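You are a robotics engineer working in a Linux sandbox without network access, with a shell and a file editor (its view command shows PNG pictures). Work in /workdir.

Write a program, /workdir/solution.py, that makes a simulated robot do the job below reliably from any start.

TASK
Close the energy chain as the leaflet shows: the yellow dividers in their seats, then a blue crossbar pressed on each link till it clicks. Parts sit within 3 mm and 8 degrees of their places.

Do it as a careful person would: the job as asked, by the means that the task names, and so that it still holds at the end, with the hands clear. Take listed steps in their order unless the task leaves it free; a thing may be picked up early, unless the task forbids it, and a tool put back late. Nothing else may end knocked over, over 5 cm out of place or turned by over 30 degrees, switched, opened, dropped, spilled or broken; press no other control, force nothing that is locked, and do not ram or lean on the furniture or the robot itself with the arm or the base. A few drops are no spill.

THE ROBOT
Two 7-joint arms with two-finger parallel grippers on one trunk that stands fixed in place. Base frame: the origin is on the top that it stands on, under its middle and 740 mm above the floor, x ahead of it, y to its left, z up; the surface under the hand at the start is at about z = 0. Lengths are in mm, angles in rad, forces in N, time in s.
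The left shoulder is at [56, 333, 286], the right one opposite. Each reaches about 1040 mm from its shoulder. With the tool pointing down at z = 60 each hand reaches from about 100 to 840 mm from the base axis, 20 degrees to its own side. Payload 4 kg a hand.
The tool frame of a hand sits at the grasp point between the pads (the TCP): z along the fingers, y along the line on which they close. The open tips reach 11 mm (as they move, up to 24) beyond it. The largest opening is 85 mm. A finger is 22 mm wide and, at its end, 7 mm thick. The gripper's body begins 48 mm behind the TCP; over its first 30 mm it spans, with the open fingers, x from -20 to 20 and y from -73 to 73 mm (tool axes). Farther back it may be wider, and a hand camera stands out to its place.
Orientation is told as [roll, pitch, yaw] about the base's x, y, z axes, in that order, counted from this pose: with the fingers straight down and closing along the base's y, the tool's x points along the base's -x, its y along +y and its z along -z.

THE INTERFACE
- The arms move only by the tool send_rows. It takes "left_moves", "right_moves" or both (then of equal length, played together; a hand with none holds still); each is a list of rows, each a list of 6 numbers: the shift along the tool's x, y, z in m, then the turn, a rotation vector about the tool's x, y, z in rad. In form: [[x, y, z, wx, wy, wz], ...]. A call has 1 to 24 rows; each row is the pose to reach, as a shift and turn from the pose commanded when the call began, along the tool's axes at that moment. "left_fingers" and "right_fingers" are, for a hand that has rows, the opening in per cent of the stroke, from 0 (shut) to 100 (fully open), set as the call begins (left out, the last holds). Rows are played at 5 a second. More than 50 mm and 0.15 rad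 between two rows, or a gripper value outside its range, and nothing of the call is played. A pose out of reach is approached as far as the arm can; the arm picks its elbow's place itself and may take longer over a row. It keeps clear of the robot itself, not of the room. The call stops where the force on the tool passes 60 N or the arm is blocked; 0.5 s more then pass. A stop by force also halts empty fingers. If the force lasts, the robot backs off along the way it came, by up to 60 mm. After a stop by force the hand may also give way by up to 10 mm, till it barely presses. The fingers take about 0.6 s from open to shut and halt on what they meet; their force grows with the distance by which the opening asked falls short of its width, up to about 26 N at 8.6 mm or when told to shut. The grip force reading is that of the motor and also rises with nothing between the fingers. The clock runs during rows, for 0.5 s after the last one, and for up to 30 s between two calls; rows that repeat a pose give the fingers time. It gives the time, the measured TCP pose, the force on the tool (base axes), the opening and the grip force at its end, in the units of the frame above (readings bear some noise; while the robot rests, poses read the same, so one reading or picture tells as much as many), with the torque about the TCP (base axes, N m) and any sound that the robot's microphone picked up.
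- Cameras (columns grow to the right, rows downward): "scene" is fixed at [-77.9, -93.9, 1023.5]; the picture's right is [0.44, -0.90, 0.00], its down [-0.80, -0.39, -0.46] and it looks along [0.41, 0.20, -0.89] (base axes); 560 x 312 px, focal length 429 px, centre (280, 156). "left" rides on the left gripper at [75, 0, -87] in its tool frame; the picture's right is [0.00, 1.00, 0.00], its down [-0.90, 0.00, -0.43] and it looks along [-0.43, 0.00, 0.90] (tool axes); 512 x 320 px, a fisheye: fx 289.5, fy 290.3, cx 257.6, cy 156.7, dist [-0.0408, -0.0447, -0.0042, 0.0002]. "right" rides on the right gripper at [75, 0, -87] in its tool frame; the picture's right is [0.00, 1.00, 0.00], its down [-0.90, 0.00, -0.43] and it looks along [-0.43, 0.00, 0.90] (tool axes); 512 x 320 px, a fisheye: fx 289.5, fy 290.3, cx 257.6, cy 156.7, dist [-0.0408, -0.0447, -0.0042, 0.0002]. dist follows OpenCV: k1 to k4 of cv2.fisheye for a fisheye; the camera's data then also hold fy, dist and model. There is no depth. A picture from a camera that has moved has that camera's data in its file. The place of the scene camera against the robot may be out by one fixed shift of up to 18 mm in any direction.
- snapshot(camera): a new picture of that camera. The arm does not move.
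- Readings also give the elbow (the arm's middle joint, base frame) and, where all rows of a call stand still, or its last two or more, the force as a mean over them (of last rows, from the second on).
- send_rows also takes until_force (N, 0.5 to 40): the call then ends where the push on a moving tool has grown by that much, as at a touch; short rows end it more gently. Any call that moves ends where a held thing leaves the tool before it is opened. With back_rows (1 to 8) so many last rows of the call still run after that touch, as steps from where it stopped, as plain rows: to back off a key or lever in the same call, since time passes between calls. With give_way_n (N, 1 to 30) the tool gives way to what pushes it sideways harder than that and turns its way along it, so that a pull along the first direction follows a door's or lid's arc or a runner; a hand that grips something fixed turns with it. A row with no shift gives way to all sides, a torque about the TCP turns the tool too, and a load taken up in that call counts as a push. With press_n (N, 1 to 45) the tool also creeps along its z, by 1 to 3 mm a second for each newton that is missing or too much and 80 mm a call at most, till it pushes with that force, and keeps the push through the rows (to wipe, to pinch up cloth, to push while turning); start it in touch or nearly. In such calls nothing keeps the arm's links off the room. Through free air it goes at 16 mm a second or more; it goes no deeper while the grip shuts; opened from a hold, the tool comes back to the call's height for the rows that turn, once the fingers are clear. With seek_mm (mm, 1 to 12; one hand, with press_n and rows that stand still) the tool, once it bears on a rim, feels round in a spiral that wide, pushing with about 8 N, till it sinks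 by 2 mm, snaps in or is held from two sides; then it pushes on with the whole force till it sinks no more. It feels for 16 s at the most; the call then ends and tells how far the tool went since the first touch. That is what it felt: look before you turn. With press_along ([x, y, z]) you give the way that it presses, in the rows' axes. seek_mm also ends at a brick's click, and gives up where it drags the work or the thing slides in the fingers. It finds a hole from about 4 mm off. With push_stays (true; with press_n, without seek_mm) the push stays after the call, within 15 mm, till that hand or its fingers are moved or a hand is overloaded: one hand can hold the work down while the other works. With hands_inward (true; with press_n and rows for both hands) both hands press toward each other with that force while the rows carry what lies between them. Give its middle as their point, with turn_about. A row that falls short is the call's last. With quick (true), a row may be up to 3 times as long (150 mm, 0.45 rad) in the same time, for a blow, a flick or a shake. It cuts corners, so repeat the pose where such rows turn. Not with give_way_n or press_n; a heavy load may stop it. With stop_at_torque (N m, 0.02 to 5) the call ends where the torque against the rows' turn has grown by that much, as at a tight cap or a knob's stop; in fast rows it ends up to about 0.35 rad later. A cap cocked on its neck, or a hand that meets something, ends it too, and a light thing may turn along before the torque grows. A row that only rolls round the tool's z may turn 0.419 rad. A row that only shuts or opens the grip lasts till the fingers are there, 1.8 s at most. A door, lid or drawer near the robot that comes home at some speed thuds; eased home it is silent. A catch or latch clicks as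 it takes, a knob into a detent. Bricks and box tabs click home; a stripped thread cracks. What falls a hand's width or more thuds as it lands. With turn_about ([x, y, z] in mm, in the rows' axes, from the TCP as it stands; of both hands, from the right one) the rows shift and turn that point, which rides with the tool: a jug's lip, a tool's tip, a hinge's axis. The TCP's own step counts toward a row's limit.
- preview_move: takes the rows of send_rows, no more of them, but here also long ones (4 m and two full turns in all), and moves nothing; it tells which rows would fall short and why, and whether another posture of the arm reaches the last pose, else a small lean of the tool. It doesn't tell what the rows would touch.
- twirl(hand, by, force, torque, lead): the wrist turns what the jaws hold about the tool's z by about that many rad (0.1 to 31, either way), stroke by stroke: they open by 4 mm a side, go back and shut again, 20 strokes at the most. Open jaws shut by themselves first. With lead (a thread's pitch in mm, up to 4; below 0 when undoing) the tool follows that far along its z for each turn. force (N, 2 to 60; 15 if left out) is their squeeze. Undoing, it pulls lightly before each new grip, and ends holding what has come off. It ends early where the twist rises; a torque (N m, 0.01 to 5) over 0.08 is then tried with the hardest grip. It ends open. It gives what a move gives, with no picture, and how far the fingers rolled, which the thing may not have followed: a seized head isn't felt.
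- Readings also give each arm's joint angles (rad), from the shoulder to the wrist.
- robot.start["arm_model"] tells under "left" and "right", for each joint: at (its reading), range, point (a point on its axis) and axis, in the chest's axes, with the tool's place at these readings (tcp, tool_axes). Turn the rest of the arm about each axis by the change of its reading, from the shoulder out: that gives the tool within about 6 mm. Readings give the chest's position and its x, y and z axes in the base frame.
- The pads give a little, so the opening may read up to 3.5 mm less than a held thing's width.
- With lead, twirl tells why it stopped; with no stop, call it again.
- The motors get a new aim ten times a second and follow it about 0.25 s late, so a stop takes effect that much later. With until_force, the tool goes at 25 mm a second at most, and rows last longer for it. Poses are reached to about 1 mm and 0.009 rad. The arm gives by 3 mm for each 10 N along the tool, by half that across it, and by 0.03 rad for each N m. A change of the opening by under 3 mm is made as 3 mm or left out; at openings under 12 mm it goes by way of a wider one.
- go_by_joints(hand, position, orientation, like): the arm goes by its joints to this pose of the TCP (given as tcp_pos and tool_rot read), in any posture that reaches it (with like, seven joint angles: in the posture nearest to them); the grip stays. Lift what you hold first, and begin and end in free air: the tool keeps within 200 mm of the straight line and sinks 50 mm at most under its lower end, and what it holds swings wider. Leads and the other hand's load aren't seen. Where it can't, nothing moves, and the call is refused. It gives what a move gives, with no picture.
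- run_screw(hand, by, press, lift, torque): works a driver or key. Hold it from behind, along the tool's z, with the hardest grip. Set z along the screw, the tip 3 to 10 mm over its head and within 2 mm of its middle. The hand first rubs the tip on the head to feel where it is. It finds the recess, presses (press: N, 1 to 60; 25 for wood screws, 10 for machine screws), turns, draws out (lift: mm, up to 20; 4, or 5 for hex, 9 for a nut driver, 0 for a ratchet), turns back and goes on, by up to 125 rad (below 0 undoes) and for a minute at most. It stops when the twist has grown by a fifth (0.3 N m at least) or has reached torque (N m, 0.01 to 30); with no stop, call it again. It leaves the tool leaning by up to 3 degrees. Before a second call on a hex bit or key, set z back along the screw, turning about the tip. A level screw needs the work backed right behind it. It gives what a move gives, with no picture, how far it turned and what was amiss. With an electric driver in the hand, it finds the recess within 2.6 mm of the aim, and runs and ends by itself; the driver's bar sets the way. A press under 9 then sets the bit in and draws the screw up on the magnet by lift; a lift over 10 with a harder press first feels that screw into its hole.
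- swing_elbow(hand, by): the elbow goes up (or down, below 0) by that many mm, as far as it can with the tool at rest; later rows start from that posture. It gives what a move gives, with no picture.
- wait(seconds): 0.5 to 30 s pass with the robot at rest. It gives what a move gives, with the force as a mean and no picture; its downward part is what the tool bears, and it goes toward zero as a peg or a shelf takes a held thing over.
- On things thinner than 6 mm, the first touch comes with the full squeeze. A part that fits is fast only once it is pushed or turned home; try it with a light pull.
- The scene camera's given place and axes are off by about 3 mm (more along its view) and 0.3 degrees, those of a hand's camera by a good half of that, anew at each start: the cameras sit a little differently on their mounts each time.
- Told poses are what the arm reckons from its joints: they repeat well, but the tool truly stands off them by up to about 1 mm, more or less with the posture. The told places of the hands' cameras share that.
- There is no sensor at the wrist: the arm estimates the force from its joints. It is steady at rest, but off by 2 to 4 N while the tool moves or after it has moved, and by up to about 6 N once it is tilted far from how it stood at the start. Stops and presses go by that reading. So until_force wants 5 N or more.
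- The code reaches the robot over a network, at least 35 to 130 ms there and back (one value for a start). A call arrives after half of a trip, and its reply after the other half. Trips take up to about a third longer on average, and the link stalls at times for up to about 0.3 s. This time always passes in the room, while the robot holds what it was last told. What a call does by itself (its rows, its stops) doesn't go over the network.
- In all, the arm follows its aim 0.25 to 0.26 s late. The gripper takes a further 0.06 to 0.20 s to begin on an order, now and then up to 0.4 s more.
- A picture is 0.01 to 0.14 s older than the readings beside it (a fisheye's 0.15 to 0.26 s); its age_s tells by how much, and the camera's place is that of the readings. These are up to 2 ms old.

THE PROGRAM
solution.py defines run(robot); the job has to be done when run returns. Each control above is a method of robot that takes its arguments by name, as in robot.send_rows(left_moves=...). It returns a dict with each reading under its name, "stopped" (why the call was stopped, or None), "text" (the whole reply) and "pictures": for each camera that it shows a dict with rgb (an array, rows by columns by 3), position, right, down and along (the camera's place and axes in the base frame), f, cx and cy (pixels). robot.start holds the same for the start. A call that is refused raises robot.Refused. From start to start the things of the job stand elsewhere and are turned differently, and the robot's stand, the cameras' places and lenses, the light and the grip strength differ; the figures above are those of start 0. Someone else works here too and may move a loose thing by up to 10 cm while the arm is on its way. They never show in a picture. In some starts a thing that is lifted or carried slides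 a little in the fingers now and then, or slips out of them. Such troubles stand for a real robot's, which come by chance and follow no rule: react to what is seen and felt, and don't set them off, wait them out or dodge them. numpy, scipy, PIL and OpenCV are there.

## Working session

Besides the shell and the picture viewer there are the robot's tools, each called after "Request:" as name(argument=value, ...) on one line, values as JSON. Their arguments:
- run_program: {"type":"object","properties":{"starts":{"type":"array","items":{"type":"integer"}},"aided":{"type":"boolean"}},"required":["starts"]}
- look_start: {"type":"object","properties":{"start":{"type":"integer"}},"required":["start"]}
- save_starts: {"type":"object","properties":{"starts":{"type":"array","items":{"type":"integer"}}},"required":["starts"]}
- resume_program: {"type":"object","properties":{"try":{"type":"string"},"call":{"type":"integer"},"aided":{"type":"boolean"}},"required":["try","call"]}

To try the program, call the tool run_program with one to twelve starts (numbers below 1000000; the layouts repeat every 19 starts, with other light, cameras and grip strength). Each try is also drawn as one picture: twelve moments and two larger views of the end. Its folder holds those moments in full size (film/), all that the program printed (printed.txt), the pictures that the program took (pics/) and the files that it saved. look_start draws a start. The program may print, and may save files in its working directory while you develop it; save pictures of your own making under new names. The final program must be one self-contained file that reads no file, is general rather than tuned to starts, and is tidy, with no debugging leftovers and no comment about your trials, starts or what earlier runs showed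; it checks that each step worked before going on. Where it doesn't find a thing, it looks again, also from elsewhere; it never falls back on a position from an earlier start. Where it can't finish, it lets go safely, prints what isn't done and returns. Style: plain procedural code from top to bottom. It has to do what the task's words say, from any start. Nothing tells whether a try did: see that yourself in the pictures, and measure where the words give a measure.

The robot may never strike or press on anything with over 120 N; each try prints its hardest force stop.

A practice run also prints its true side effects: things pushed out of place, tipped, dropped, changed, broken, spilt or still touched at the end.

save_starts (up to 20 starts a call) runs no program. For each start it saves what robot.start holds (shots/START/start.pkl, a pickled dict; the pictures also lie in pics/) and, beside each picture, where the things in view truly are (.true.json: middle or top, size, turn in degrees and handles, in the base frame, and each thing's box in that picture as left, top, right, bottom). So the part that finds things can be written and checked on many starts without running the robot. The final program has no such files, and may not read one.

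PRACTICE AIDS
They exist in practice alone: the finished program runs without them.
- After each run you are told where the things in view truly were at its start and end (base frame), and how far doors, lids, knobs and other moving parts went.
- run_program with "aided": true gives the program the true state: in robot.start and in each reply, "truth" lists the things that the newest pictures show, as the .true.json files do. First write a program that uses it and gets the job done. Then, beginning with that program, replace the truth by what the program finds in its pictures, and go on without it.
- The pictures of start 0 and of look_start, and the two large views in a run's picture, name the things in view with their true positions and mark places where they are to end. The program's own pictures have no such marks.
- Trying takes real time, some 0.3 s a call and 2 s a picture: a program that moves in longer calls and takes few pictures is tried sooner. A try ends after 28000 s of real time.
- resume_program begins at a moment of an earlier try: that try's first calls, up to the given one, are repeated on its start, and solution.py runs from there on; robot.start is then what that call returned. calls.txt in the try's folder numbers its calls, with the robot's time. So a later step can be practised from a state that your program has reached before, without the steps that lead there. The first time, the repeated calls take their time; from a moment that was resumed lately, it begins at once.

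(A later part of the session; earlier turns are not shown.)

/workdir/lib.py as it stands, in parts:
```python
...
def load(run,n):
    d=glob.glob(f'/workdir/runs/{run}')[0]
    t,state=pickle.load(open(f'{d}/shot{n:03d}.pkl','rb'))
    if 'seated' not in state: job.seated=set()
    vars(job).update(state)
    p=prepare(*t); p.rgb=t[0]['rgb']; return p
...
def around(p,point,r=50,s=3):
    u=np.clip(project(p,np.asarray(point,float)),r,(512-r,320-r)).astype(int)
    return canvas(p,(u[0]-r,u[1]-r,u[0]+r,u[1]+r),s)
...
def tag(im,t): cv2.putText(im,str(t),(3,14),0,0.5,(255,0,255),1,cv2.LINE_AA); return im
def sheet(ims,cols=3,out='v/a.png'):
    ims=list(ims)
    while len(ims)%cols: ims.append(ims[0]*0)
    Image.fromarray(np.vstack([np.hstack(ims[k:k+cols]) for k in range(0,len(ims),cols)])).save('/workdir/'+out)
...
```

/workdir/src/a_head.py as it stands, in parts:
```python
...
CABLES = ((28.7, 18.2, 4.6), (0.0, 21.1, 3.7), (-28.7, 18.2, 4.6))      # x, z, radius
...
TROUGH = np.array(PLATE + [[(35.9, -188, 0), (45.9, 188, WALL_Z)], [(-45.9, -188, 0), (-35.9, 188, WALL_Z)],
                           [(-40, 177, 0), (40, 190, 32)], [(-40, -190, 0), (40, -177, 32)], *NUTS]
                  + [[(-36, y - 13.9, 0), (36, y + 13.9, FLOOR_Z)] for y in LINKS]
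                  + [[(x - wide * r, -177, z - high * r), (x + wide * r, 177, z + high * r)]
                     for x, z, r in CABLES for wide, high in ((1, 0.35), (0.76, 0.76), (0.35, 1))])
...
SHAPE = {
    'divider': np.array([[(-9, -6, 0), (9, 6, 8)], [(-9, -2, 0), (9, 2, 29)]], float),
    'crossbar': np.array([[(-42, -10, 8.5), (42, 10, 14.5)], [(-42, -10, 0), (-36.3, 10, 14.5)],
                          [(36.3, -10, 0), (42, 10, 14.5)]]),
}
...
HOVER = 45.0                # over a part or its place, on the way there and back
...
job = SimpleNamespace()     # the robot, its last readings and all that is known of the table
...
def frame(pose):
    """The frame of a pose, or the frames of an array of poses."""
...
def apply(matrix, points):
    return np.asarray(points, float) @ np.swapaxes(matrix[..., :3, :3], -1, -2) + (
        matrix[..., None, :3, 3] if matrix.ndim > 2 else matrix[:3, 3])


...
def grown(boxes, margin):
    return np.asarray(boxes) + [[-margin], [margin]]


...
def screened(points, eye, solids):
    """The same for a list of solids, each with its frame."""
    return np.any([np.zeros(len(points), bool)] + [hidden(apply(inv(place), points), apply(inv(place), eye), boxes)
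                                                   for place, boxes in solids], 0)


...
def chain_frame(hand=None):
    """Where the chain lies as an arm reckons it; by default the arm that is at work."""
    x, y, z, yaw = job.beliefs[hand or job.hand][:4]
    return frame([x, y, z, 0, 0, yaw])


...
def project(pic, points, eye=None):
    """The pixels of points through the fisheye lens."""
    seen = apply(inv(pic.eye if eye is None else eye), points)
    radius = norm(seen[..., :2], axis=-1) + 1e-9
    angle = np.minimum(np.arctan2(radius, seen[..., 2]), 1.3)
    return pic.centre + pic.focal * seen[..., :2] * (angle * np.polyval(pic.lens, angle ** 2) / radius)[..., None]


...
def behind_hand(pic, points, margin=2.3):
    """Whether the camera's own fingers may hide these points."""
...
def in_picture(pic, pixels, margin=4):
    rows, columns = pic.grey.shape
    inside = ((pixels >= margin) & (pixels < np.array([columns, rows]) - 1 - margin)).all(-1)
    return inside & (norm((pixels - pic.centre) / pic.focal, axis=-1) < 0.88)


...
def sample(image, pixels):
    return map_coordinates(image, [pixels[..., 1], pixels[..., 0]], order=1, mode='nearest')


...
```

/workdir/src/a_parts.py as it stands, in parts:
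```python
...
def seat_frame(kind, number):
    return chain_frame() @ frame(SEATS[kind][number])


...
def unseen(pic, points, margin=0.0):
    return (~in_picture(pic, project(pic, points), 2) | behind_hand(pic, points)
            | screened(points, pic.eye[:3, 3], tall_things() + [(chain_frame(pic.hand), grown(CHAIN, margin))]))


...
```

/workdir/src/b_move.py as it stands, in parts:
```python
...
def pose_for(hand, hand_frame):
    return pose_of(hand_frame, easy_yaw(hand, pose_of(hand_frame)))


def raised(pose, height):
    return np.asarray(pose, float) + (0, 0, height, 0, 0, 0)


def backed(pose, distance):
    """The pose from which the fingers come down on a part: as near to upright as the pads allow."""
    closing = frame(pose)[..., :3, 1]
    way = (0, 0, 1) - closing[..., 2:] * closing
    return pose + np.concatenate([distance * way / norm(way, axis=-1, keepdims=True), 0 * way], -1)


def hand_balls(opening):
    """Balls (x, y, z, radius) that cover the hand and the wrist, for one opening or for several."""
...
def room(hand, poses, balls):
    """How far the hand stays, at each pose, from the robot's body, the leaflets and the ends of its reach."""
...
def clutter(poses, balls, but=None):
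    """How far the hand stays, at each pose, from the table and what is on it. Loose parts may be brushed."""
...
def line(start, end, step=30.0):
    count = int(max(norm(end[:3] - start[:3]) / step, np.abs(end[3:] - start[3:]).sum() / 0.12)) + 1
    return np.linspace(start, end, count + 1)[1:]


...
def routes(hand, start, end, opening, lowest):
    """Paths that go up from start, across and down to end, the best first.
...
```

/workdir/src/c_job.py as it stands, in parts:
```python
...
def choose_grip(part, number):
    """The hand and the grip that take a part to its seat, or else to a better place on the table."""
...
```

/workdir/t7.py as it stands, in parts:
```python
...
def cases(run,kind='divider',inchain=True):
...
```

```bash
cd /workdir && cat lib.py t7.py ev2.py; ls; ls tries | tail -20
```

```text
import pickle,sys,time,glob,os,json
def log(*a): print(*a)
for f in ('a_head','a_parts','b_move','c_job'): exec(open(f'/workdir/src/{f}.py').read())
from PIL import Image
import warnings; warnings.simplefilter('ignore')
np.set_printoptions(suppress=True,precision=2,linewidth=200,legacy='1.25')
def corners(boxes):
    pick = np.array(list(itertools.product((False, True), repeat=3)))
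    return np.where(pick, boxes[:, None, 1], boxes[:, None, 0]).reshape(-1, 3)
def load(run,n):
    d=glob.glob(f'/workdir/runs/{run}')[0]
    t,state=pickle.load(open(f'{d}/shot{n:03d}.pkl','rb'))
    if 'seated' not in state: job.seated=set()
    vars(job).update(state)
    p=prepare(*t); p.rgb=t[0]['rgb']; return p
def canvas(p,box=(0,0,512,320),s=1):
    im=cv2.resize(p.rgb[box[1]:box[3],box[0]:box[2]],None,fx=s,fy=s,interpolation=cv2.INTER_CUBIC)
    def px(q): return ((np.asarray(q)-box[:2]+0.5)*s-0.5)
    return im,px
def around(p,point,r=50,s=3):
    u=np.clip(project(p,np.asarray(point,float)),r,(512-r,320-r)).astype(int)
    return canvas(p,(u[0]-r,u[1]-r,u[0]+r,u[1]+r),s)
def dots(im,q,c=(255,0,255),r=1):
    for u in q:
        if np.isfinite(u).all() and np.abs(u).max()<5000: cv2.circle(im,tuple(np.round(u*16).astype(int).tolist()),int(r*16),c,-1,cv2.LINE_AA,4)
def wire(im,px,p,kind,F,c=(255,0,0)):
    for b in SHAPE[kind]:
        C=apply(F,corners(b[None])); q=px(project(p,C))
        for i in range(8):
            for k in (1,2,4):
                if not i&k: cv2.line(im,tuple(np.round(q[i]*16).astype(int).tolist()),tuple(np.round(q[i|k]*16).astype(int).tolist()),c,1,cv2.LINE_AA,4)
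def tag(im,t): cv2.putText(im,str(t),(3,14),0,0.5,(255,0,255),1,cv2.LINE_AA); return im
def sheet(ims,cols=3,out='v/a.png'):
    ims=list(ims)
    while len(ims)%cols: ims.append(ims[0]*0)
    Image.fromarray(np.vstack([np.hstack(ims[k:k+cols]) for k in range(0,len(ims),cols)])).save('/workdir/'+out)
if __name__=='__main__':
    sheet([tag(canvas(load(sys.argv[1],int(n)))[0],n) for n in sys.argv[2:]])
# refit examined spots offline: python3 t7.py RUN:shot,shot ...
from lib import *
import re
def cases(run,kind='divider',inchain=True):
    shot=0; out=[]
    for l in open(f'/workdir/runs/{run}/log.txt'):
        m=re.match(r'   \[shot (\d+)',l)
        if m: shot=int(m.group(1))
        if l.startswith('lying '+kind):
            v=[float(x) for x in re.findall(r'-?\d+\.?\d*',l)]
            if not out or out[-1][0]!=shot: out.append((shot,np.array(v[1:4])))
    return out
if __name__=='__main__':
    ims=[]
    for a in sys.argv[1:]:
        run,shots=a.split(':'); C=dict(cases(run))
        for n in map(int,shots.split(',')):
            pics=[load(run,k) for k in (n-2,n-1,n)]
            for p in pics: p.eye=eye_of(p)
            t=time.time(); print(run,n,end=' '); parts=lying_parts(pics,'divider',C[n])
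            for p in pics:
                im,px=around(p,C[n],38,3)
                for q in parts: wire(im,px,p,'divider',q.frame,(0,0,255))
                ims.append(tag(im,n))
    sheet(ims,6)
import sys,re
num=lambda l:[float(x) for x in re.findall(r'-?\d+\.?\d*',l)]
for run in sys.argv[1:]:
  print('==',run); shot=0; out=''
  for l in open(f'/workdir/runs/{run}/log.txt'):
    m=re.match(r'   \[shot (\d+)',l)
    if m: shot=m.group(1)
    v=num(l)
    if l.startswith('DROP'): out+=f'\nDROP{int(v[0])}'
    elif l.startswith('grip'): out+=f'\n  @{shot} {l[5]}({v[0]:.0f},{v[1]:.0f},{v[2]:.0f} r{v[3]:.1f} p{v[4]:.1f}) '+('none' if 'inf' in l else f'{"L" if "left" in l else "R"} lean{v[8]:.1f} sk{v[10]:.1f} th{v[11]:.0f} c{v[13]:.0f}')
    elif l.startswith('closed'): out+=f' w{v[0]:.0f}'
    elif l.startswith('MISSED'): out+=f' MISS(z{v[2]:.1f} w{v[3]:.0f} up{v[4]:.0f})'
    elif l.startswith('LOST'): out+=' LOST'
    elif l.startswith('release'): out+=' rel'
    elif l.startswith('place True'): out+=' seat'
    elif l.startswith('place F'): out+=f' put(z{v[2]:.0f} r{v[3]:.1f} p{v[4]:.1f})'
    elif l.startswith('drag'): out+=' DRAG'
    elif l.startswith('search'): out+=' s'
    elif l.startswith('SEEK'): out+=f' seek{v[0]:.0f}'
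    elif l.startswith('pressed'): out+=f' P{v[0]:.0f}/{v[1]:.0f}'
    elif l.startswith('sits'): out+=' ok' if len(v)>=5 and v[2]<1.3 and v[3]>0.8 and (v[0]**2+v[1]**2)<6.25 else f' NOSIT@{shot}{v}'
    elif l.startswith('close look') and '[]' in l: out+=' gone'
    elif l.startswith('lying') and len(v)>=13 and (v[10]>0.9 or v[11]<0.8): out+=f' bad@{shot}(n{v[0]:.0f} m{v[10]:.1f} c{v[11]:.1f})'
  print(out)
base.py
calib.pkl
calib.py
col.py
d4
ev.py
ev2.py
geo.py
lay.py
lib.py
mk.sh
mont.py
old
partfit.py
pics
rests.pkl
runs
settle.py
shots
show6.py
solution.py
src
st.py
start0
stats.py
sum.sh
t.py
t2.py
t3.py
t4.py
t5.py
t6.py
t7.py
t8.py
t9.py
t_vis.py
vls: cannot access 'tries': No such file or directory
```

Request:
run_program(starts=[13,14])

```text
start 13: the program ran to its end; ended at 456 s after 321 calls; force stops 0; side effects: none; picture: runs/015_start13/film.png
truly, at the start (base frame, mm): chain divider middle [330.0, 309.0, 15.0], turned 115.0 degrees; chain divider middle [188.0, -159.0, 15.0], turned 108.0 degrees; chain divider middle [50.0, 225.0, 15.0], turned -55.0 degrees; chain divider middle [410.0, -73.0, 15.0], turned -108.0 degrees; chain divider middle [113.0, 173.0, 15.0], turned 7.0 degrees; chain divider middle [94.0, 106.0, 15.0], turned -161.0 degrees; crossbar middle [358.0, 368.0, 8.0], turned -83.0 degrees; crossbar middle [217.0, 363.0, 8.0], turned -74.0 degrees; crossbar middle [304.0, 95.0, 8.0], turned 5.0 degrees; crossbar middle [323.0, -144.0, 8.0], turned -15.0 degrees; crossbar middle [346.0, 238.0, 8.0], turned -107.0 degrees; crossbar middle [342.0, -61.0, 8.0], turned 106.0 degrees; energy chain leaflet middle [529.0, 105.0, 133.0], turned -90.0 degrees; tension spring middle [335.0, -255.0, 12.0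], turned -90.0 degrees; cone dish middle [410.0, 526.0, 11.0], turned -90.0 degrees; tension spring middle [280.0, -255.0, 12.0], turned -90.0 degrees
truly, at the end (base frame, mm): chain divider middle [223.0, 242.0, 28.0], turned 90.0 degrees; chain divider middle [197.0, 22.0, 28.0], turned 90.0 degrees; chain divider middle [197.0, 243.0, 28.0], turned 90.0 degrees; chain divider middle [223.0, 23.0, 28.0], turned -90.0 degrees; chain divider middle [224.0, 132.0, 28.0], turned -90.0 degrees; chain divider middle [197.0, 133.0, 28.0], turned 90.0 degrees; crossbar middle [210.0, -32.0, 43.0], turned 90.0 degrees; crossbar middle [210.0, 188.0, 43.0], turned -90.0 degrees; crossbar middle [210.0, 243.0, 43.0], turned 90.0 degrees; crossbar middle [210.0, 23.0, 43.0], turned 90.0 degrees; crossbar middle [210.0, 133.0, 43.0], turned -90.0 degrees; crossbar middle [210.0, 78.0, 43.0], turned -90.0 degrees; spacer bush middle [210.0, -255.0, 8.0], turned -90.0 degrees; spacer bush middle [155.0, -255.0, 8.0], turned -90.0 degrees; tension spring middle [280.0, -255.0, 12.0], turned -90.0 degrees; brass tension disc middle [367.0, -409.0, 38.0], turned -90.0 degrees
open [] [] {0: True, 1: True, 2: True, 3: True, 4: True, 5: True}

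start 14: the program ran to its end; ended at 781 s after 481 calls; force stops 0; side effects: none; picture: runs/015_start14/film.png
truly, at the start (base frame, mm): chain divider middle [492.0, 344.0, 15.0], turned -91.0 degrees; chain divider middle [89.0, 132.0, 15.0], turned 83.0 degrees; chain divider middle [346.0, 435.0, 15.0], turned 61.0 degrees; chain divider middle [197.0, -3.0, 15.0], turned 69.0 degrees; chain divider middle [396.0, 414.0, 15.0], turned -97.0 degrees; chain divider middle [481.0, 8.0, 15.0], turned 48.0 degrees; crossbar middle [205.0, 390.0, 8.0], turned -28.0 degrees; crossbar middle [443.0, 300.0, 8.0], turned -102.0 degrees; crossbar middle [158.0, 184.0, 8.0], turned 161.0 degrees; crossbar middle [519.0, -117.0, 8.0], turned -151.0 degrees; crossbar middle [418.0, 95.0, 8.0], turned 84.0 degrees; crossbar middle [296.0, -140.0, 8.0], turned 95.0 degrees; cone dish middle [510.0, 576.0, 11.0], turned -90.0 degrees; cone dish middle [375.0, 576.0, 11.0], turned -90.0 degrees; thumb nut middle [475.0, 683.0, 10.0], turned -90.0 degrees; cone dish middle [240.0, 576.0, 11.0], turned -90.0 degrees
truly, at the end (base frame, mm): chain divider middle [297.0, 73.0, 28.0], turned -90.0 degrees; chain divider middle [323.0, 293.0, 28.0], turned 90.0 degrees; chain divider middle [323.0, 183.0, 28.0], turned -90.0 degrees; chain divider middle [297.0, 292.0, 28.0], turned 91.0 degrees; chain divider middle [323.0, 72.0, 28.0], turned -90.0 degrees; chain divider middle [297.0, 182.0, 28.0], turned 90.0 degrees; crossbar middle [310.0, 128.0, 43.0], turned -90.0 degrees; crossbar middle [310.0, 238.0, 43.0], turned -90.0 degrees; crossbar middle [310.0, 183.0, 43.0], turned 90.0 degrees; crossbar middle [310.0, 73.0, 43.0], turned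 90.0 degrees; crossbar middle [310.0, 293.0, 43.0], turned 90.0 degrees; crossbar middle [310.0, 18.0, 43.0], turned 90.0 degrees; spacer bush middle [310.0, -205.0, 8.0], turned -90.0 degrees; spacer bush middle [255.0, -205.0, 8.0], turned -90.0 degrees; tension spring middle [380.0, -205.0, 12.0], turned -90.0 degrees; tension spring middle [435.0, -205.0, 12.0], turned -90.0 degrees
open [] [] {0: True, 1: True, 2: True, 3: True, 4: True, 5: True}
```

```bash
cd /workdir && python3 ev2.py 015_start13 015_start14; grep -c preview runs/015_start14/log.txt
```

```text
== 015_start13

  @6 d(328,309,-0 r0.0 p-0.0) R lean-0.0 sk0.0 th4 c0 w4 seat rel ok
  @12 d(48,224,-0 r0.0 p-0.0) R lean0.5 sk0.0 th4 c0
  @12 d(48,224,-0 r0.0 p-0.0) R lean-0.3 sk0.0 th4 c0 w4 seat rel ok
  @15 d(113,173,-0 r0.0 p-0.0) R lean-0.0 sk0.0 th4 c0 w4 seat seek2 rel ok
  @18 d(95,106,-1 r0.0 p-0.0) R lean-0.0 sk0.0 th4 c0 w4 seat rel ok
  @21 d(409,-73,-0 r0.0 p-0.0) R lean-0.0 sk0.0 th4 c0 w4 seat rel ok
  @24 d(186,-159,-0 r0.0 p-0.0) L lean-0.0 sk0.0 th4 c0 w4 seat rel ok ok NOSIT@32[] ok ok ok ok ok ok ok ok ok ok
  @39 c(303,95,-0 r0.0 p-0.0) R lean0.3 sk0.0 th20 c10 w20 seat rel ok P-0/1
  @42 c(217,363,-0 r0.0 p-0.0) R lean-0.0 sk0.0 th20 c0
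  @42 c(217,363,-0 r0.0 p-0.0) R lean-0.0 sk0.0 th20 c0 gone
  @46 c(238,340,-1 r-0.0 p-0.0) L lean-0.5 sk0.0 th20 c0 w20 seat rel ok P-0/1
  @49 c(345,237,-0 r0.0 p-0.0) L lean-0.0 sk0.0 th20 c0 w20 seat rel ok P-0/1
  @52 c(343,-61,-1 r0.0 p-0.0) L lean-0.0 sk0.0 th20 c0 w20 seat rel ok P-0/1
  @55 c(323,-145,-0 r0.0 p-0.0) L lean-0.0 sk0.0 th20 c0 w20 seat rel ok P-0/1
  @58 c(358,368,-0 r0.0 p-0.0) L lean-0.0 sk0.0 th20 c0 w20 seat rel ok P-0/1
== 015_start14

  @6 d(87,135,-0 r0.0 p-0.0) R lean-0.0 sk0.0 th4 c0 w4 seat rel ok
  @12 d(198,0,-0 r0.0 p-0.0) R lean-0.0 sk0.0 th4 c0 w4 seat seek3 rel ok
  @15 d(347,440,-0 r0.0 p-0.0) L lean-0.0 sk0.0 th4 c0 w4 seat rel ok
  @21 d(484,12,-0 r0.0 p-0.0) L lean-0.0 sk0.0 th4 c0 w4 seat rel ok
  @24 d(397,417,0 r0.0 p-0.0) L lean-0.0 sk0.0 th4 c0 w4 seat rel ok
  @27 d(493,347,0 r0.0 p-0.0) L lean-0.0 sk0.0 th4 c0 w4 seat rel ok ok ok ok ok ok ok ok ok ok ok ok ok
  @36 c(419,98,0 r0.0 p-0.0) L lean-0.0 sk0.0 th20 c0 w20 seat rel ok P-0/1
  @39 c(444,302,0 r0.0 p-0.0) L lean-0.0 sk0.0 th20 c0 w20 seat rel ok P-0/1
  @42 c(157,186,-0 r0.0 p-0.0) R lean-0.0 sk0.0 th20 c0 w20 seat LOST s
  @49 c(199,188,9 r-1.6 p-0.0) R lean-0.6 sk0.0 th6 c15 w6 put(z42 r0.5 p-1.6) rel
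  @54 c(194,229,41 r1.0 p-1.6) R lean0.1 sk0.0 th14 c15 w14 put(z42 r0.5 p-1.6) rel
  @59 c(196,226,41 r0.6 p-1.6) R lean-0.9 sk0.0 th20 c15
  @59 c(196,226,41 r0.6 p-1.6) R lean-0.9 sk0.0 th20 c15
  @59 c(196,226,41 r0.6 p-1.6) R lean-0.8 sk0.0 th20 c15
  @59 c(196,226,41 r0.6 p-1.6) R lean-0.9 sk0.0 th20 c15
  @59 c(196,226,41 r0.6 p-1.6) R lean-0.9 sk0.0 th20 c15
  @59 c(196,226,41 r0.6 p-1.6) R lean-0.8 sk0.0 th20 c15
  @59 c(196,226,41 r0.6 p-1.6) R lean-0.8 sk0.0 th20 c15
  @59 c(196,226,41 r0.6 p-1.6) R lean-1.0 sk0.0 th20 c15
  @59 c(196,226,41 r0.6 p-1.6) R lean-1.0 sk0.0 th20 c15
  @59 c(196,226,41 r0.6 p-1.6) R lean-1.0 sk0.0 th20 c15
  @59 c(196,226,41 r0.6 p-1.6) R lean-1.1 sk0.0 th20 c15
  @59 c(196,226,41 r0.6 p-1.6) R lean0.7 sk0.0 th20 c15
  @59 c(196,226,41 r0.6 p-1.6) R lean0.8 sk0.0 th20 c15
  @59 c(196,226,41 r0.6 p-1.6) R lean0.0 sk0.0 th14 c15 w12 put(z42 r0.5 p-1.6) rel
  @64 c(199,226,42 r-2.2 p-1.6) R lean-0.9 sk0.0 th20 c15
  @64 c(199,226,42 r-2.2 p-1.6) R lean-1.0 sk0.0 th20 c15
  @64 c(199,226,42 r-2.2 p-1.6) R lean-1.2 sk0.0 th20 c15
  @64 c(199,226,42 r-2.2 p-1.6) R lean-0.8 sk0.0 th20 c15
  @64 c(199,226,42 r-2.2 p-1.6) R lean-1.2 sk0.0 th20 c15
  @64 c(199,226,42 r-2.2 p-1.6) R lean-0.0 sk0.0 th14 c15 w15 put(z42 r0.5 p-1.6) rel
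  @69 c(194,226,41 r-0.9 p1.6) R lean-0.0 sk0.0 th14 c15 w15 put(z42 r0.0 p1.6) rel
  @74 c(197,228,41 r-2.3 p1.6) R lean0.7 sk0.0 th20 c15 w20 put(z-0 r0.0 p-0.0) rel
  @79 c(194,156,0 r-0.1 p-0.0) R lean-0.0 sk0.0 th20 c0 w20 seat rel ok P-0/1
  @82 c(206,391,0 r0.0 p-0.0) R lean0.1 sk0.0 th20 c0 w20 seat rel ok P-0/1
  @85 c(522,-114,0 r0.0 p-0.0) R lean-0.0 sk0.0 th20 c0 w20 seat rel ok P-0/1
  @88 c(297,-138,-0 r0.0 p-0.0) R lean-0.0 sk0.0 th20 c0 w20 seat rel ok P-0/1
0
```

View /workdir/runs/015_start14/film.png

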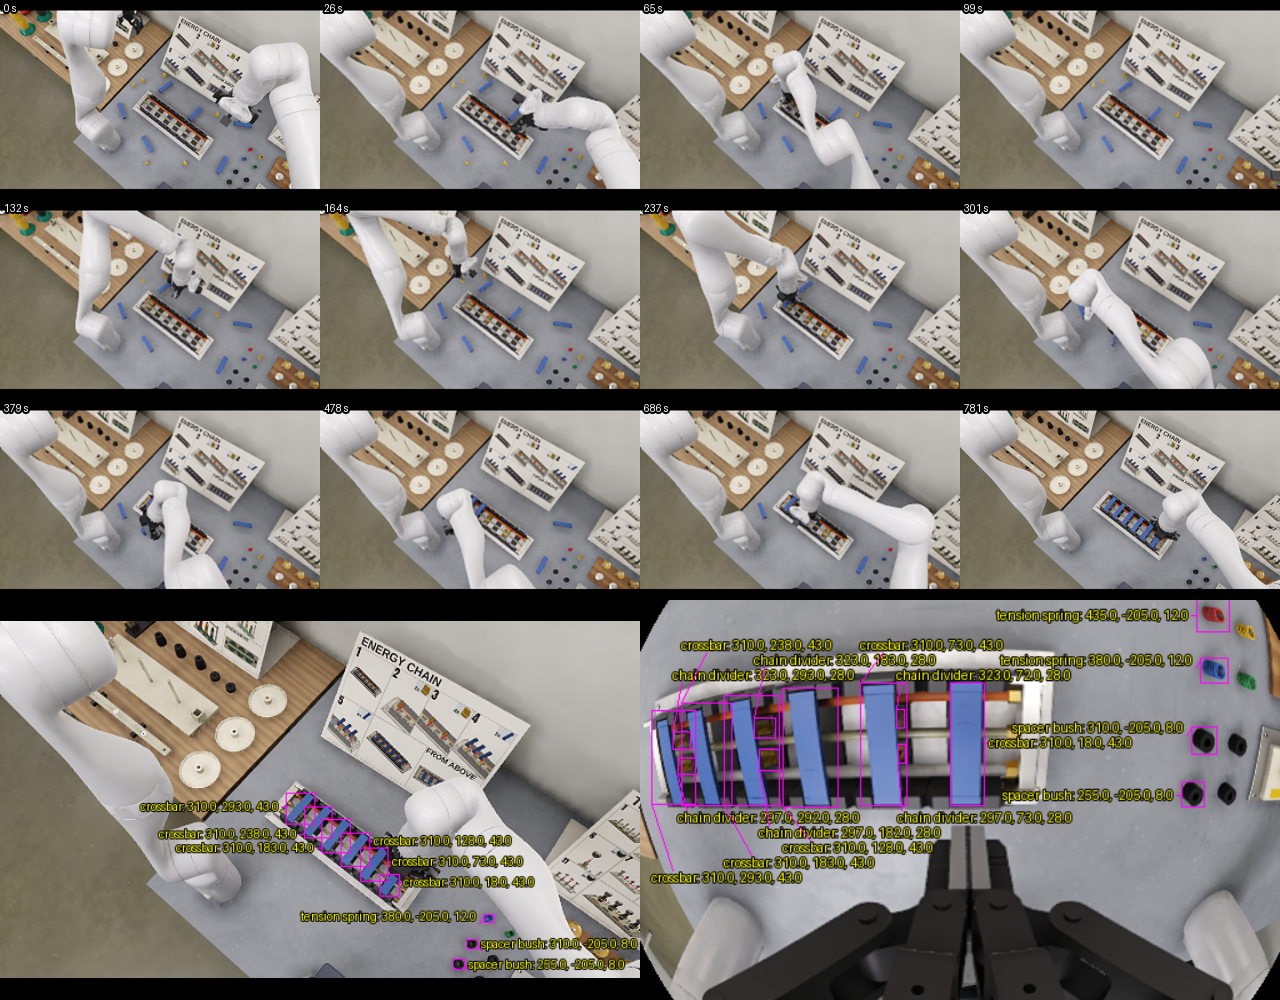

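```bash
cd /workdir && awk '/shot 49\]/,/shot 65\]/' runs/015_start14/log.txt | cut -c1-210 | grep -v '^   #.*send' | head -70
```

```text
   [shot 49] right call 240 cpu 17.47
lying crossbar 1071 [199.53 177.17  11.57] [([198.53, 188.17,   9.1 ,  -1.57,  -0.  ,  -2.61]), 0.5, 0.96, 0.97]
grip crossbar [198.53 188.17   9.1   -1.57  -0.    -2.61] right [33.85  0.01 -0.62  0.52] 0.0 (6., 21., 15.) 375.71
   [shot 50] right call 244 cpu 23.95
close look crossbar True [[([-0.22, -0.7 ,  0.  ,  0.  ,  0.  ,  0.  ]), 0.32, 1.0, 1.0], [([0., 0., 0., 0., 0., 0.]), 0.5, 0.96, 0.97]]
closed 6.1 [ 0.29  0.48 -0.02]
place False [194.27 226.27  41.89   0.5   -1.57  -0.5 ] 288.37
   [shot 51] right call 253 cpu 25.66
in hand crossbar [([-0.92, -0.45,  2.37,  0.  , -0.01,  0.  ]), 0.25, 0.93, 0.37]
short 2.9 [0.37 0.24]
release crossbar [183.6  203.2   69.4    0.     0.96  -1.57] 6.1
   [shot 52] right call 260 cpu 25.88
   [shot 53] right call 264 cpu 26.04
   [shot 54] right call 268 cpu 26.23
lying crossbar 1768 [184.03 229.15  43.24] [([194.26, 229.11,  41.15,   1.04,  -1.57,  -1.06]), 0.55, 1.0, 1.0]
grip crossbar [194.26 229.11  41.15   1.04  -1.57  -1.06] right [77.45 -0.    0.07 -1.59] 0.0 (14.5, 29.5, 15.) 324.94
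   [shot 55] right call 271 cpu 33.72
close look crossbar True [[([0.19, 0.24, 0.  , 0.  , 0.  , 0.02]), 0.23, 1.0, 1.0], [([0., 0., 0., 0., 0., 0.]), 0.55, 1.0, 1.0]]
closed 14.3 [ 0.4  -0.35  0.38]
place False [194.27 226.27  41.89   0.5   -1.57  -0.5 ] 255.86
   [shot 56] right call 278 cpu 35.19
in hand crossbar [([ 0.61, -0.09, -0.54, -0.  ,  0.  ,  0.  ]), 0.77, 1.0, 0.85]
short -0.56 [0.17 0.72]
release crossbar [187.2  213.3   77.3    0.     0.07  -1.57] 14.3
   [shot 57] right call 285 cpu 35.42
   [shot 58] right call 289 cpu 35.61
   [shot 59] right call 293 cpu 35.81
lying crossbar 1788 [185.94 226.34  43.4 ] [([196.08, 226.31,  41.41,   0.55,  -1.57,  -0.56]), 0.6, 1.0, 1.0]
grip crossbar [196.08 226.31  41.41   0.55  -1.57  -0.56] right [48.32  0.   -0.88 -0.01] 0.0 (20., 35., 15.) 146.43
grip crossbar [196.08 226.31  41.41   0.55  -1.57  -0.56] right [82.7   0.   -0.93 -0.01] 0.0 (20., 35., 15.) 149.72
grip crossbar [196.08 226.31  41.41   0.55  -1.57  -0.56] right [33.63  0.   -0.78 -0.01] 0.0 (20., 35., 15.) 143.39
grip crossbar [196.08 226.31  41.41   0.55  -1.57  -0.56] right [34.73  0.   -0.89 -0.01] 0.0 (20., 35., 15.) 157.54
grip crossbar [196.08 226.31  41.41   0.55  -1.57  -0.56] right [57.27  0.   -0.89 -0.01] 0.0 (20., 35., 15.) 147.35
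grip crossbar [196.08 226.31  41.41   0.55  -1.57  -0.56] right [51.18  0.   -0.77 -0.01] 0.0 (20., 35., 15.) 143.73
grip crossbar [196.08 226.31  41.41   0.55  -1.57  -0.56] right [68.96  0.   -0.85 -0.01] 0.0 (20., 35., 15.) 146.21
grip crossbar [196.08 226.31  41.41   0.55  -1.57  -0.56] right [98.24  0.   -1.03 -0.01] 0.0 (20., 35., 15.) 153.29
grip crossbar [196.08 226.31  41.41   0.55  -1.57  -0.56] right [87.31  0.   -1.04 -0.01] 0.0 (20., 35., 15.) 152.7
grip crossbar [196.08 226.31  41.41   0.55  -1.57  -0.56] right [67.36  0.   -1.01 -0.01] 0.0 (20., 35., 15.) 152.12
grip crossbar [196.08 226.31  41.41   0.55  -1.57  -0.56] right [76.07  0.   -1.07 -0.01] 0.0 (20., 35., 15.) 155.19
grip crossbar [196.08 226.31  41.41   0.55  -1.57  -0.56] right [29.35 -0.    0.69  3.13] 0.0 (20., 35., 15.) 153.21
grip crossbar [196.08 226.31  41.41   0.55  -1.57  -0.56] right [26.39 -0.    0.81  3.13] 0.0 (20., 35., 15.) 174.13
grip crossbar [196.08 226.31  41.41   0.55  -1.57  -0.56] right [46.29 -0.    0.02 -1.58] 0.0 (14.5, 29.5, 15.) 322.76
   [shot 60] right call 297 cpu 131.75
close look crossbar True [[([-0.28,  0.2 ,  0.  ,  0.  ,  0.  ,  0.01]), 0.37, 1.0, 1.0], [([0., 0., 0., 0., 0., 0.]), 0.6, 1.0, 1.0]]
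closed 11.9 [-0.54  0.07 -0.52]
place False [194.27 226.27  41.89   0.5   -1.57  -0.5 ] 254.9
   [shot 61] right call 304 cpu 133.16
in hand crossbar [([-3.51,  0.35,  8.2 ,  0.  , -0.04,  0.  ]), 2.22, 0.74, 0.76]
short -0.47 [-0.33 -0.18]
release crossbar [186.7  215.1   46.8   -0.     0.02  -1.57] 11.9
   [shot 62] right call 311 cpu 133.38
   [shot 63] right call 315 cpu 133.55
   [shot 64] right call 319 cpu 133.74
lying crossbar 1756 [188.62 225.59  43.19] [([198.7 , 225.53,  41.6 ,  -2.19,  -1.57,   2.18]), 0.59, 1.0, 1.0]
grip crossbar [198.7  225.53  41.6   -2.19  -1.57   2.18] right [66.84 -0.   -0.89 -0.  ] 0.0 (20., 35., 15.) 147.84
grip crossbar [198.7  225.53  41.6   -2.19  -1.57   2.18] right [55.48 -0.   -1.03 -0.  ] 0.0 (20., 35., 15.) 154.67
grip crossbar [198.7  225.53  41.6   -2.19  -1.57   2.18] right [88.22 -0.   -1.2  -0.  ] 0.0 (20., 35., 15.) 160.2
grip crossbar [198.7  225.53  41.6   -2.19  -1.57   2.18] right [25.62 -0.   -0.85 -0.  ] 0.0 (20., 35., 15.) 170.37
grip crossbar [198.7  225.53  41.6   -2.19  -1.57   2.18] right [79.45 -0.   -1.18 -0.  ] 0.0 (20., 35., 15.) 168.25
grip crossbar [198.7  225.53  41.6   -2.19  -1.57   2.18] right [102.77   0.    -0.01  -1.57] 0.0 (14.5, 29.5, 15.) 322.28
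   [shot 65] right call 322 cpu 176.23
```

```bash
cd /workdir && awk '/shot 59\]/,/shot 60\]/' runs/015_start14/log.txt | cut -c1-210 | grep  '^   #' | head; sed -n 290,300p runs/015_start14/calls.txt | cut -c1-200
cat > t6.py <<'E'
from lib import *
p=load('015_start14',60)
part=[q for q in job.parts if q.sure][0]
p=load('015_start14',59)
job.parts.append(part)
start=pose_for('right',p.hand_frame); print(start)
hand,grip=choose_grip(part,2)
pose=pose_for(hand,part.frame@grip['frame']); over=backed(pose,HOVER); print(pose,over)
balls=hand_balls(85)
print(room(hand,np.array([start,over,pose]),balls),clutter(np.array([start,over,pose]),balls))
print(len(routes(hand,start,over,85,110)))
up=raised(over,170-over[2]); L=line(up,over,5)
print(room(hand,L,balls),clutter(L,balls))
E
python3 t6.py
```

```text
   #295 send r t=459.0 n=20 {'fingers': 35} [189.3 215.7 110.8] [0.0, 0.01, -1.68] F [-2.2  0.5 -0.3] w 29.2 0.1  
   #296 send r t=460.2 n=3 {'fingers': 35} [188.9 215.6  91.3] [-0.01, 0.02, -1.58] F [-1.   2.3 -1. ] w 29.2 0.0  
290 415.8 s preview_move
291 420.3 s send_rows
292 424.3 s send_rows
293 424.4 s snapshot
294 454.4 s preview_move
295 459.0 s send_rows
296 460.2 s send_rows
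297 460.3 s snapshot
298 461.3 s send_rows
299 463.0 s send_rows
300 464.4 s send_rows
[204.3  214.   118.1    0.    -0.3   -3.67]
grip crossbar [196.08 226.31  41.41   0.55  -1.57  -0.56] right [45.69  0.   -0.78 -0.01] 0.0 (20., 35., 15.) 144.41879368200313
[172.04 226.5   45.69   0.    -0.78  -0.01] [172.04 226.46  90.69   0.    -0.78  -0.01]
[50.15  0.05  0.  ] [91.35 65.49 20.49]
0
[-13.06 -12.93 -12.57 -11.97 -11.13 -10.08  -8.8   -7.31  -5.62  -4.64  -4.11  -3.38  -2.43  -1.27   0.05   0.05] [139.84 134.89 129.93 124.97 120.02 115.06 110.1  105.15 100.19  95.23  90.27  85.32  80.36  75.4   70.45  65.49]
```

```bash
cd /workdir && cat > t6.py <<'E'
from lib import *
from t7 import cases
ims=[]
for run,ns in (('014_start0',(28,)),('014_start1',(61,147))):
    C=dict(cases(run)); print(sorted(C)[:60])
    for n in ns:
        n=min(C,key=lambda k:abs(k-n))
        for k in (n-2,n-1,n):
            p=load(run,k)
            im,px=around(p,C[n],40,3); ims.append(tag(im,k))
            rgb=p.rgb; h=p.hsv
            u=np.clip(project(p,C[n]),40,(472,280)).astype(int)
            H=h[u[1]-40:u[1]+40,u[0]-40:u[0]+40]
            vis=np.zeros((80,80,3),np.uint8)
            ok=(H[...,1]>0.3)&(H[...,1]*H[...,2]>10)
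            for lo,hi,c in ((0,22,(255,0,0)),(22,26,(255,0,255)),(26,30,(0,0,255)),(30,35,(0,255,255)),(35,42,(0,200,0)),(42,62,(255,255,0))):
                vis[ok&(H[...,0]>=lo)&(H[...,0]<hi)]=c
            vis[ok&(H[...,1]<0.5)]//=2
            ims.append(cv2.resize(vis,None,fx=3,fy=3,interpolation=cv2.INTER_NEAREST))
sheet(ims,6)
E
python3 t6.py
```

```text
[25, 29, 36, 41, 47, 51, 55, 58, 65, 70, 75, 82, 87, 94, 99, 103, 107, 111, 115, 119, 123, 127, 131, 135, 139, 143, 147, 154, 159, 166, 171, 178, 185, 190, 197, 202]
[25, 30, 37, 42, 49, 54, 61, 103, 120, 124, 127, 131, 135, 141, 147, 152, 159, 167, 171, 178, 182, 187, 191, 195, 202, 207, 214, 220, 227, 231, 236, 239, 244]
```

View /workdir/v/a.png

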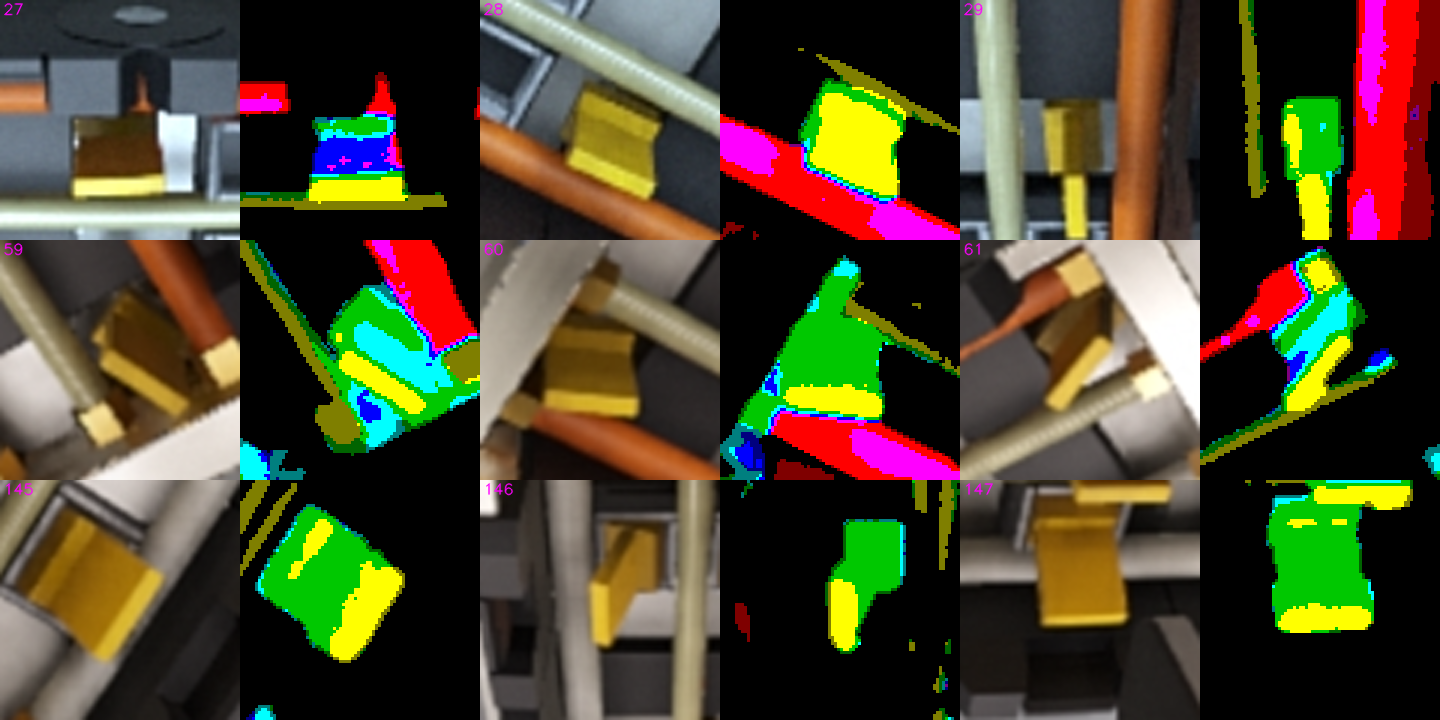

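```bash
cd /workdir && cat > t6.py <<'E'
from lib import *
# hue/sat of the orange cable, and of seated dividers, over many runs
for d in sorted(glob.glob('runs/01[2345]_start*')):
    run=d.split('/')[1]; ns=sorted(int(f[-7:-4]) for f in glob.glob(d+'/shot*.pkl'))
    cab=[];div=[];mid=[]
    for n in ns[8:45:2]:
        try: p=load(run,n)
        except Exception as e: continue
        C=chain_frame(p.hand); eye=p.eye[:3,3]
        for store,(x,z,r) in ((cab,CABLES[0]),(mid,CABLES[1])):
            P=apply(C,[(x+dx,y,z+2) for y in np.arange(-150,150,3.) for dx in (-2,0,2)])
            sol=[(seat_frame(*s),grown(SHAPE[s[0]],3)) for s in job.seated]+[(C,grown(TROUGH[1:3],1))]
            ok=in_picture(p,project(p,P))&~behind_hand(p,P,12)&~screened(P,eye,sol)&(norm(P-eye,axis=1)<200)
            store+=list(np.c_[[sample(p.hsv[...,k],project(p,P[ok])) for k in range(3)]].T)
        for s in job.seated:
            if s[0]=='divider' and not any(t[0]=='crossbar' for t in job.seated):
                P=apply(seat_frame(*s),[(x,0,z) for x in (-6,-3,0,3,6) for z in (12,16,20,24)])
                ok=~unseen(p,P,1)&(norm(P-eye,axis=1)<200)
                div+=list(np.c_[[sample(p.hsv[...,k],project(p,P[ok])) for k in range(3)]].T)
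    cab=np.array(cab); cab=cab[(cab[:,1]>0.55)&(cab[:,0]<35)]; div=np.array(div).reshape(-1,3); mid=np.array(mid); mid=mid[(mid[:,0]>30)&(mid[:,0]<70)&(mid[:,1]<0.6)]
    br=div[(div[:,0]<35)&(div[:,1]>0.4)]
    print(run,'cable hue',np.percentile(cab[:,0],(50,90,99)).round(),'sat',np.percentile(cab[:,1],(10,50)).round(2),'| div',len(div),len(div) and np.percentile(div[:,0],(1,5,20,50)).round(),'brown sat',len(br),len(br) and np.percentile(br[:,1],(5,50)).round(2),len(br) and np.percentile(br[:,2],(5,50,95)).round(),'| mid sat',len(mid) and np.percentile(mid[:,1],(50,95)).round(2))
E
python3 t6.py
```

```text
012_start0 cable hue [23. 25. 27.] sat [0.67 0.75] | div 40 [38. 39. 41. 45.] brown sat 0 0 0 | mid sat [0.23 0.32]
012_start1 cable hue [23. 25. 26.] sat [0.73 0.77] | div 23 [38. 39. 39. 41.] brown sat 0 0 0 | mid sat [0.26 0.32]
013_start10 cable hue [21. 24. 26.] sat [0.69 0.75] | div 160 [33. 35. 39. 40.] brown sat 8 [0.79 0.85] [ 95.  98. 102.] | mid sat [0.23 0.28]
013_start11 cable hue [24. 28. 31.] sat [0.68 0.76] | div 62 [36. 38. 40. 43.] brown sat 0 0 0 | mid sat [0.23 0.33]
013_start12 cable hue [21. 25. 27.] sat [0.73 0.78] | div 177 [25. 26. 30. 40.] brown sat 55 [0.85 0.89] [66. 73. 91.] | mid sat [0.24 0.36]
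013_start6 cable hue [22. 24. 26.] sat [0.7  0.78] | div 282 [31. 36. 40. 44.] brown sat 12 [0.75 0.8 ] [85. 89. 98.] | mid sat [0.26 0.33]
013_start7 cable hue [22. 24. 26.] sat [0.72 0.78] | div 100 [39. 40. 41. 43.] brown sat 0 0 0 | mid sat [0.22 0.33]
013_start8 cable hue [23. 27. 28.] sat [0.67 0.76] | div 177 [28. 30. 38. 42.] brown sat 15 [0.76 0.8 ] [ 96. 101. 104.] | mid sat [0.21 0.3 ]
014_start0 cable hue [22. 25. 26.] sat [0.68 0.75] | div 188 [34. 36. 39. 41.] brown sat 9 [0.76 0.81] [102. 111. 114.] | mid sat [0.24 0.32]
014_start1 cable hue [23. 26. 28.] sat [0.7  0.78] | div 102 [36. 36. 39. 41.] brown sat 0 0 0 | mid sat [0.25 0.32]
015_start13 cable hue [23. 26. 27.] sat [0.68 0.77] | div 371 [28. 31. 38. 41.] brown sat 49 [0.82 0.89] [ 75.  96. 105.] | mid sat [0.21 0.35]
015_start14 cable hue [22. 24. 27.] sat [0.71 0.77] | div 288 [31. 38. 39. 43.] brown sat 8 [0.78 0.8 ] [ 99. 103. 108.] | mid sat [0.24 0.31]
```

```bash
cd /workdir && cat > t6.py <<'E'
from lib import *
from t7 import cases
C=dict(cases('014_start0')); p=load('014_start0',100)
u=project(p,C[99]).astype(int); print(u)
for k in range(3): print(p.hsv[u[1]-16:u[1]+17:4,u[0]-20:u[0]+21:4,k].round(2))
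print(p.rgb[u[1],u[0]])
ims=[around(p,C[99],50,3)[0]]
for d in sorted(glob.glob('runs/01[345]_start*')):
    run=d.split('/')[1]; ns=sorted(int(f[-7:-4]) for f in glob.glob(d+'/shot*.pkl'))
    cab=[]
    for n in ns[8:45:2]:
        p=load(run,n)
        Ch=chain_frame(p.hand); eye=p.eye[:3,3]; x,z,r=CABLES[0]
        P=apply(Ch,[(x+dx,y,z+1) for y in np.arange(-150,150,3.) for dx in (-3,-1.5,0,1.5,3)])
        sol=[(seat_frame(*s),grown(SHAPE[s[0]],3)) for s in job.seated]+[(Ch,grown(TROUGH[1:3],1))]
        ok=in_picture(p,project(p,P))&~behind_hand(p,P,12)&~screened(P,eye,sol)&(norm(P-eye,axis=1)<200)
        cab+=list(np.c_[[sample(p.hsv[...,k],project(p,P[ok])) for k in range(3)]].T)
    cab=np.array(cab); cab=cab[(cab[:,1]>0.7)&(cab[:,0]<35)]
    print(run,[(v,len(c),np.percentile(c[:,0],(50,97)).round().tolist()) for v in (40,80,110,140,170,200) for c in [cab[(cab[:,2]>v)&(cab[:,2]<v+35)]] if len(c)>10])
sheet(ims,1)
E
python3 t6.py
```

```text
[258 113]
[[ 45.36  50.9   49.31  49.55  50.94  49.83  50.91  51.14  49.61  42.2  314.88]
 [ 44.34  50.51  49.52  50.17  51.28  52.03  50.69  51.41  51.05  42.09 332.98]
 [ 43.85  50.28  50.96  51.12  50.15  52.48  51.22  51.52  51.68  40.05 272.87]
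 [ 39.62  50.63  50.77  50.39  49.59  48.88  50.21  50.47  49.61  39.02 244.39]
 [ 37.52  46.91  45.38  44.66  44.71  43.99  43.62  43.53  44.18  39.64  98.11]
 [ 40.72  38.27  39.46  38.68  39.38  39.81  38.6   38.83  37.56  22.92 315.75]
 [ 23.79  32.36  35.06  35.94  35.2   36.09  36.75  38.23  38.81  37.3  309.07]
 [ 31.12  56.95  57.71  56.5   56.83  56.39  57.91  57.16  57.95  50.   269.8 ]
 [ 50.32  56.68  56.9   55.6   56.63  56.34  57.09  55.49  58.79  43.12 214.5 ]]
[[0.23 0.49 0.48 0.49 0.47 0.48 0.47 0.47 0.49 0.3  0.01]
 [0.2  0.48 0.48 0.47 0.47 0.46 0.47 0.46 0.48 0.3  0.01]
 [0.2  0.47 0.46 0.47 0.48 0.46 0.47 0.47 0.47 0.25 0.01]
 [0.17 0.49 0.48 0.47 0.49 0.5  0.49 0.49 0.49 0.16 0.02]
 [0.12 0.51 0.53 0.52 0.51 0.51 0.51 0.51 0.51 0.09 0.  ]
 [0.04 0.49 0.54 0.59 0.56 0.57 0.62 0.63 0.63 0.03 0.01]
 [0.02 0.71 0.81 0.82 0.8  0.75 0.74 0.75 0.63 0.12 0.01]
 [0.06 0.35 0.37 0.37 0.37 0.37 0.36 0.38 0.39 0.18 0.01]
 [0.03 0.35 0.36 0.38 0.38 0.37 0.38 0.39 0.38 0.16 0.01]]
[[209.87 258.97 258.75 256.92 258.85 258.05 258.42 258.41 258.13 193.71 176.65]
 [210.2  258.48 258.14 258.44 257.23 258.64 257.75 258.93 258.82 191.29 173.79]
 [205.31 258.9  257.74 258.96 258.25 259.   258.5  258.75 258.76 186.75 178.49]
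 [208.7  258.94 258.13 259.   256.52 258.77 258.97 258.69 258.31 188.12 187.06]
 [207.82 256.44 254.62 254.04 248.45 244.84 246.43 239.87 239.65 196.29 193.22]
 [208.5  189.03 185.   168.88 178.97 180.79 162.35 166.67 152.99 194.26 202.5 ]
 [212.01  91.36  95.74  95.92  89.47  84.58  89.79 106.09 149.95 200.74 208.03]
 [225.85 258.98 259.   258.56 258.66 258.85 258.94 258.22 258.89 231.04 209.27]
 [219.97 258.83 258.91 256.99 258.39 258.97 256.49 257.64 258.92 233.77 211.67]]
[238 205 117]
013_start10 [(110, 34, [19.0, 20.0]), (140, 80, [20.0, 21.0]), (170, 76, [21.0, 23.0]), (200, 104, [24.0, 26.0])]
013_start11 [(80, 21, [19.0, 21.0]), (110, 56, [20.0, 21.0]), (140, 170, [21.0, 23.0]), (170, 275, [23.0, 26.0]), (200, 222, [25.0, 29.0])]
013_start12 [(80, 96, [19.0, 20.0]), (110, 172, [20.0, 21.0]), (140, 222, [21.0, 23.0]), (170, 166, [24.0, 27.0]), (200, 63, [25.0, 28.0])]
013_start6 [(80, 146, [19.0, 20.0]), (110, 276, [20.0, 21.0]), (140, 576, [21.0, 24.0]), (170, 424, [23.0, 25.0]), (200, 154, [24.0, 26.0])]
013_start7 [(110, 64, [20.0, 20.0]), (140, 135, [20.0, 22.0]), (170, 256, [22.0, 25.0]), (200, 173, [24.0, 26.0])]
013_start8 [(80, 53, [19.0, 21.0]), (110, 177, [21.0, 22.0]), (140, 196, [22.0, 24.0]), (170, 174, [25.0, 27.0]), (200, 81, [27.0, 29.0])]
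014_start0 [(40, 13, [18.0, 20.0]), (80, 44, [18.0, 19.0]), (110, 114, [19.0, 20.0]), (140, 169, [20.0, 22.0]), (170, 274, [21.0, 23.0]), (200, 362, [22.0, 25.0])]
014_start1 [(80, 103, [19.0, 19.0]), (110, 148, [20.0, 21.0]), (140, 250, [21.0, 22.0]), (170, 571, [23.0, 25.0]), (200, 538, [25.0, 27.0])]
015_start13 [(80, 48, [19.0, 20.0]), (110, 161, [20.0, 21.0]), (140, 241, [22.0, 24.0]), (170, 292, [25.0, 27.0]), (200, 23, [27.0, 27.0])]
015_start14 [(80, 178, [18.0, 20.0]), (110, 332, [19.0, 21.0]), (140, 437, [21.0, 23.0]), (170, 596, [23.0, 25.0]), (200, 300, [24.0, 27.0])]
```

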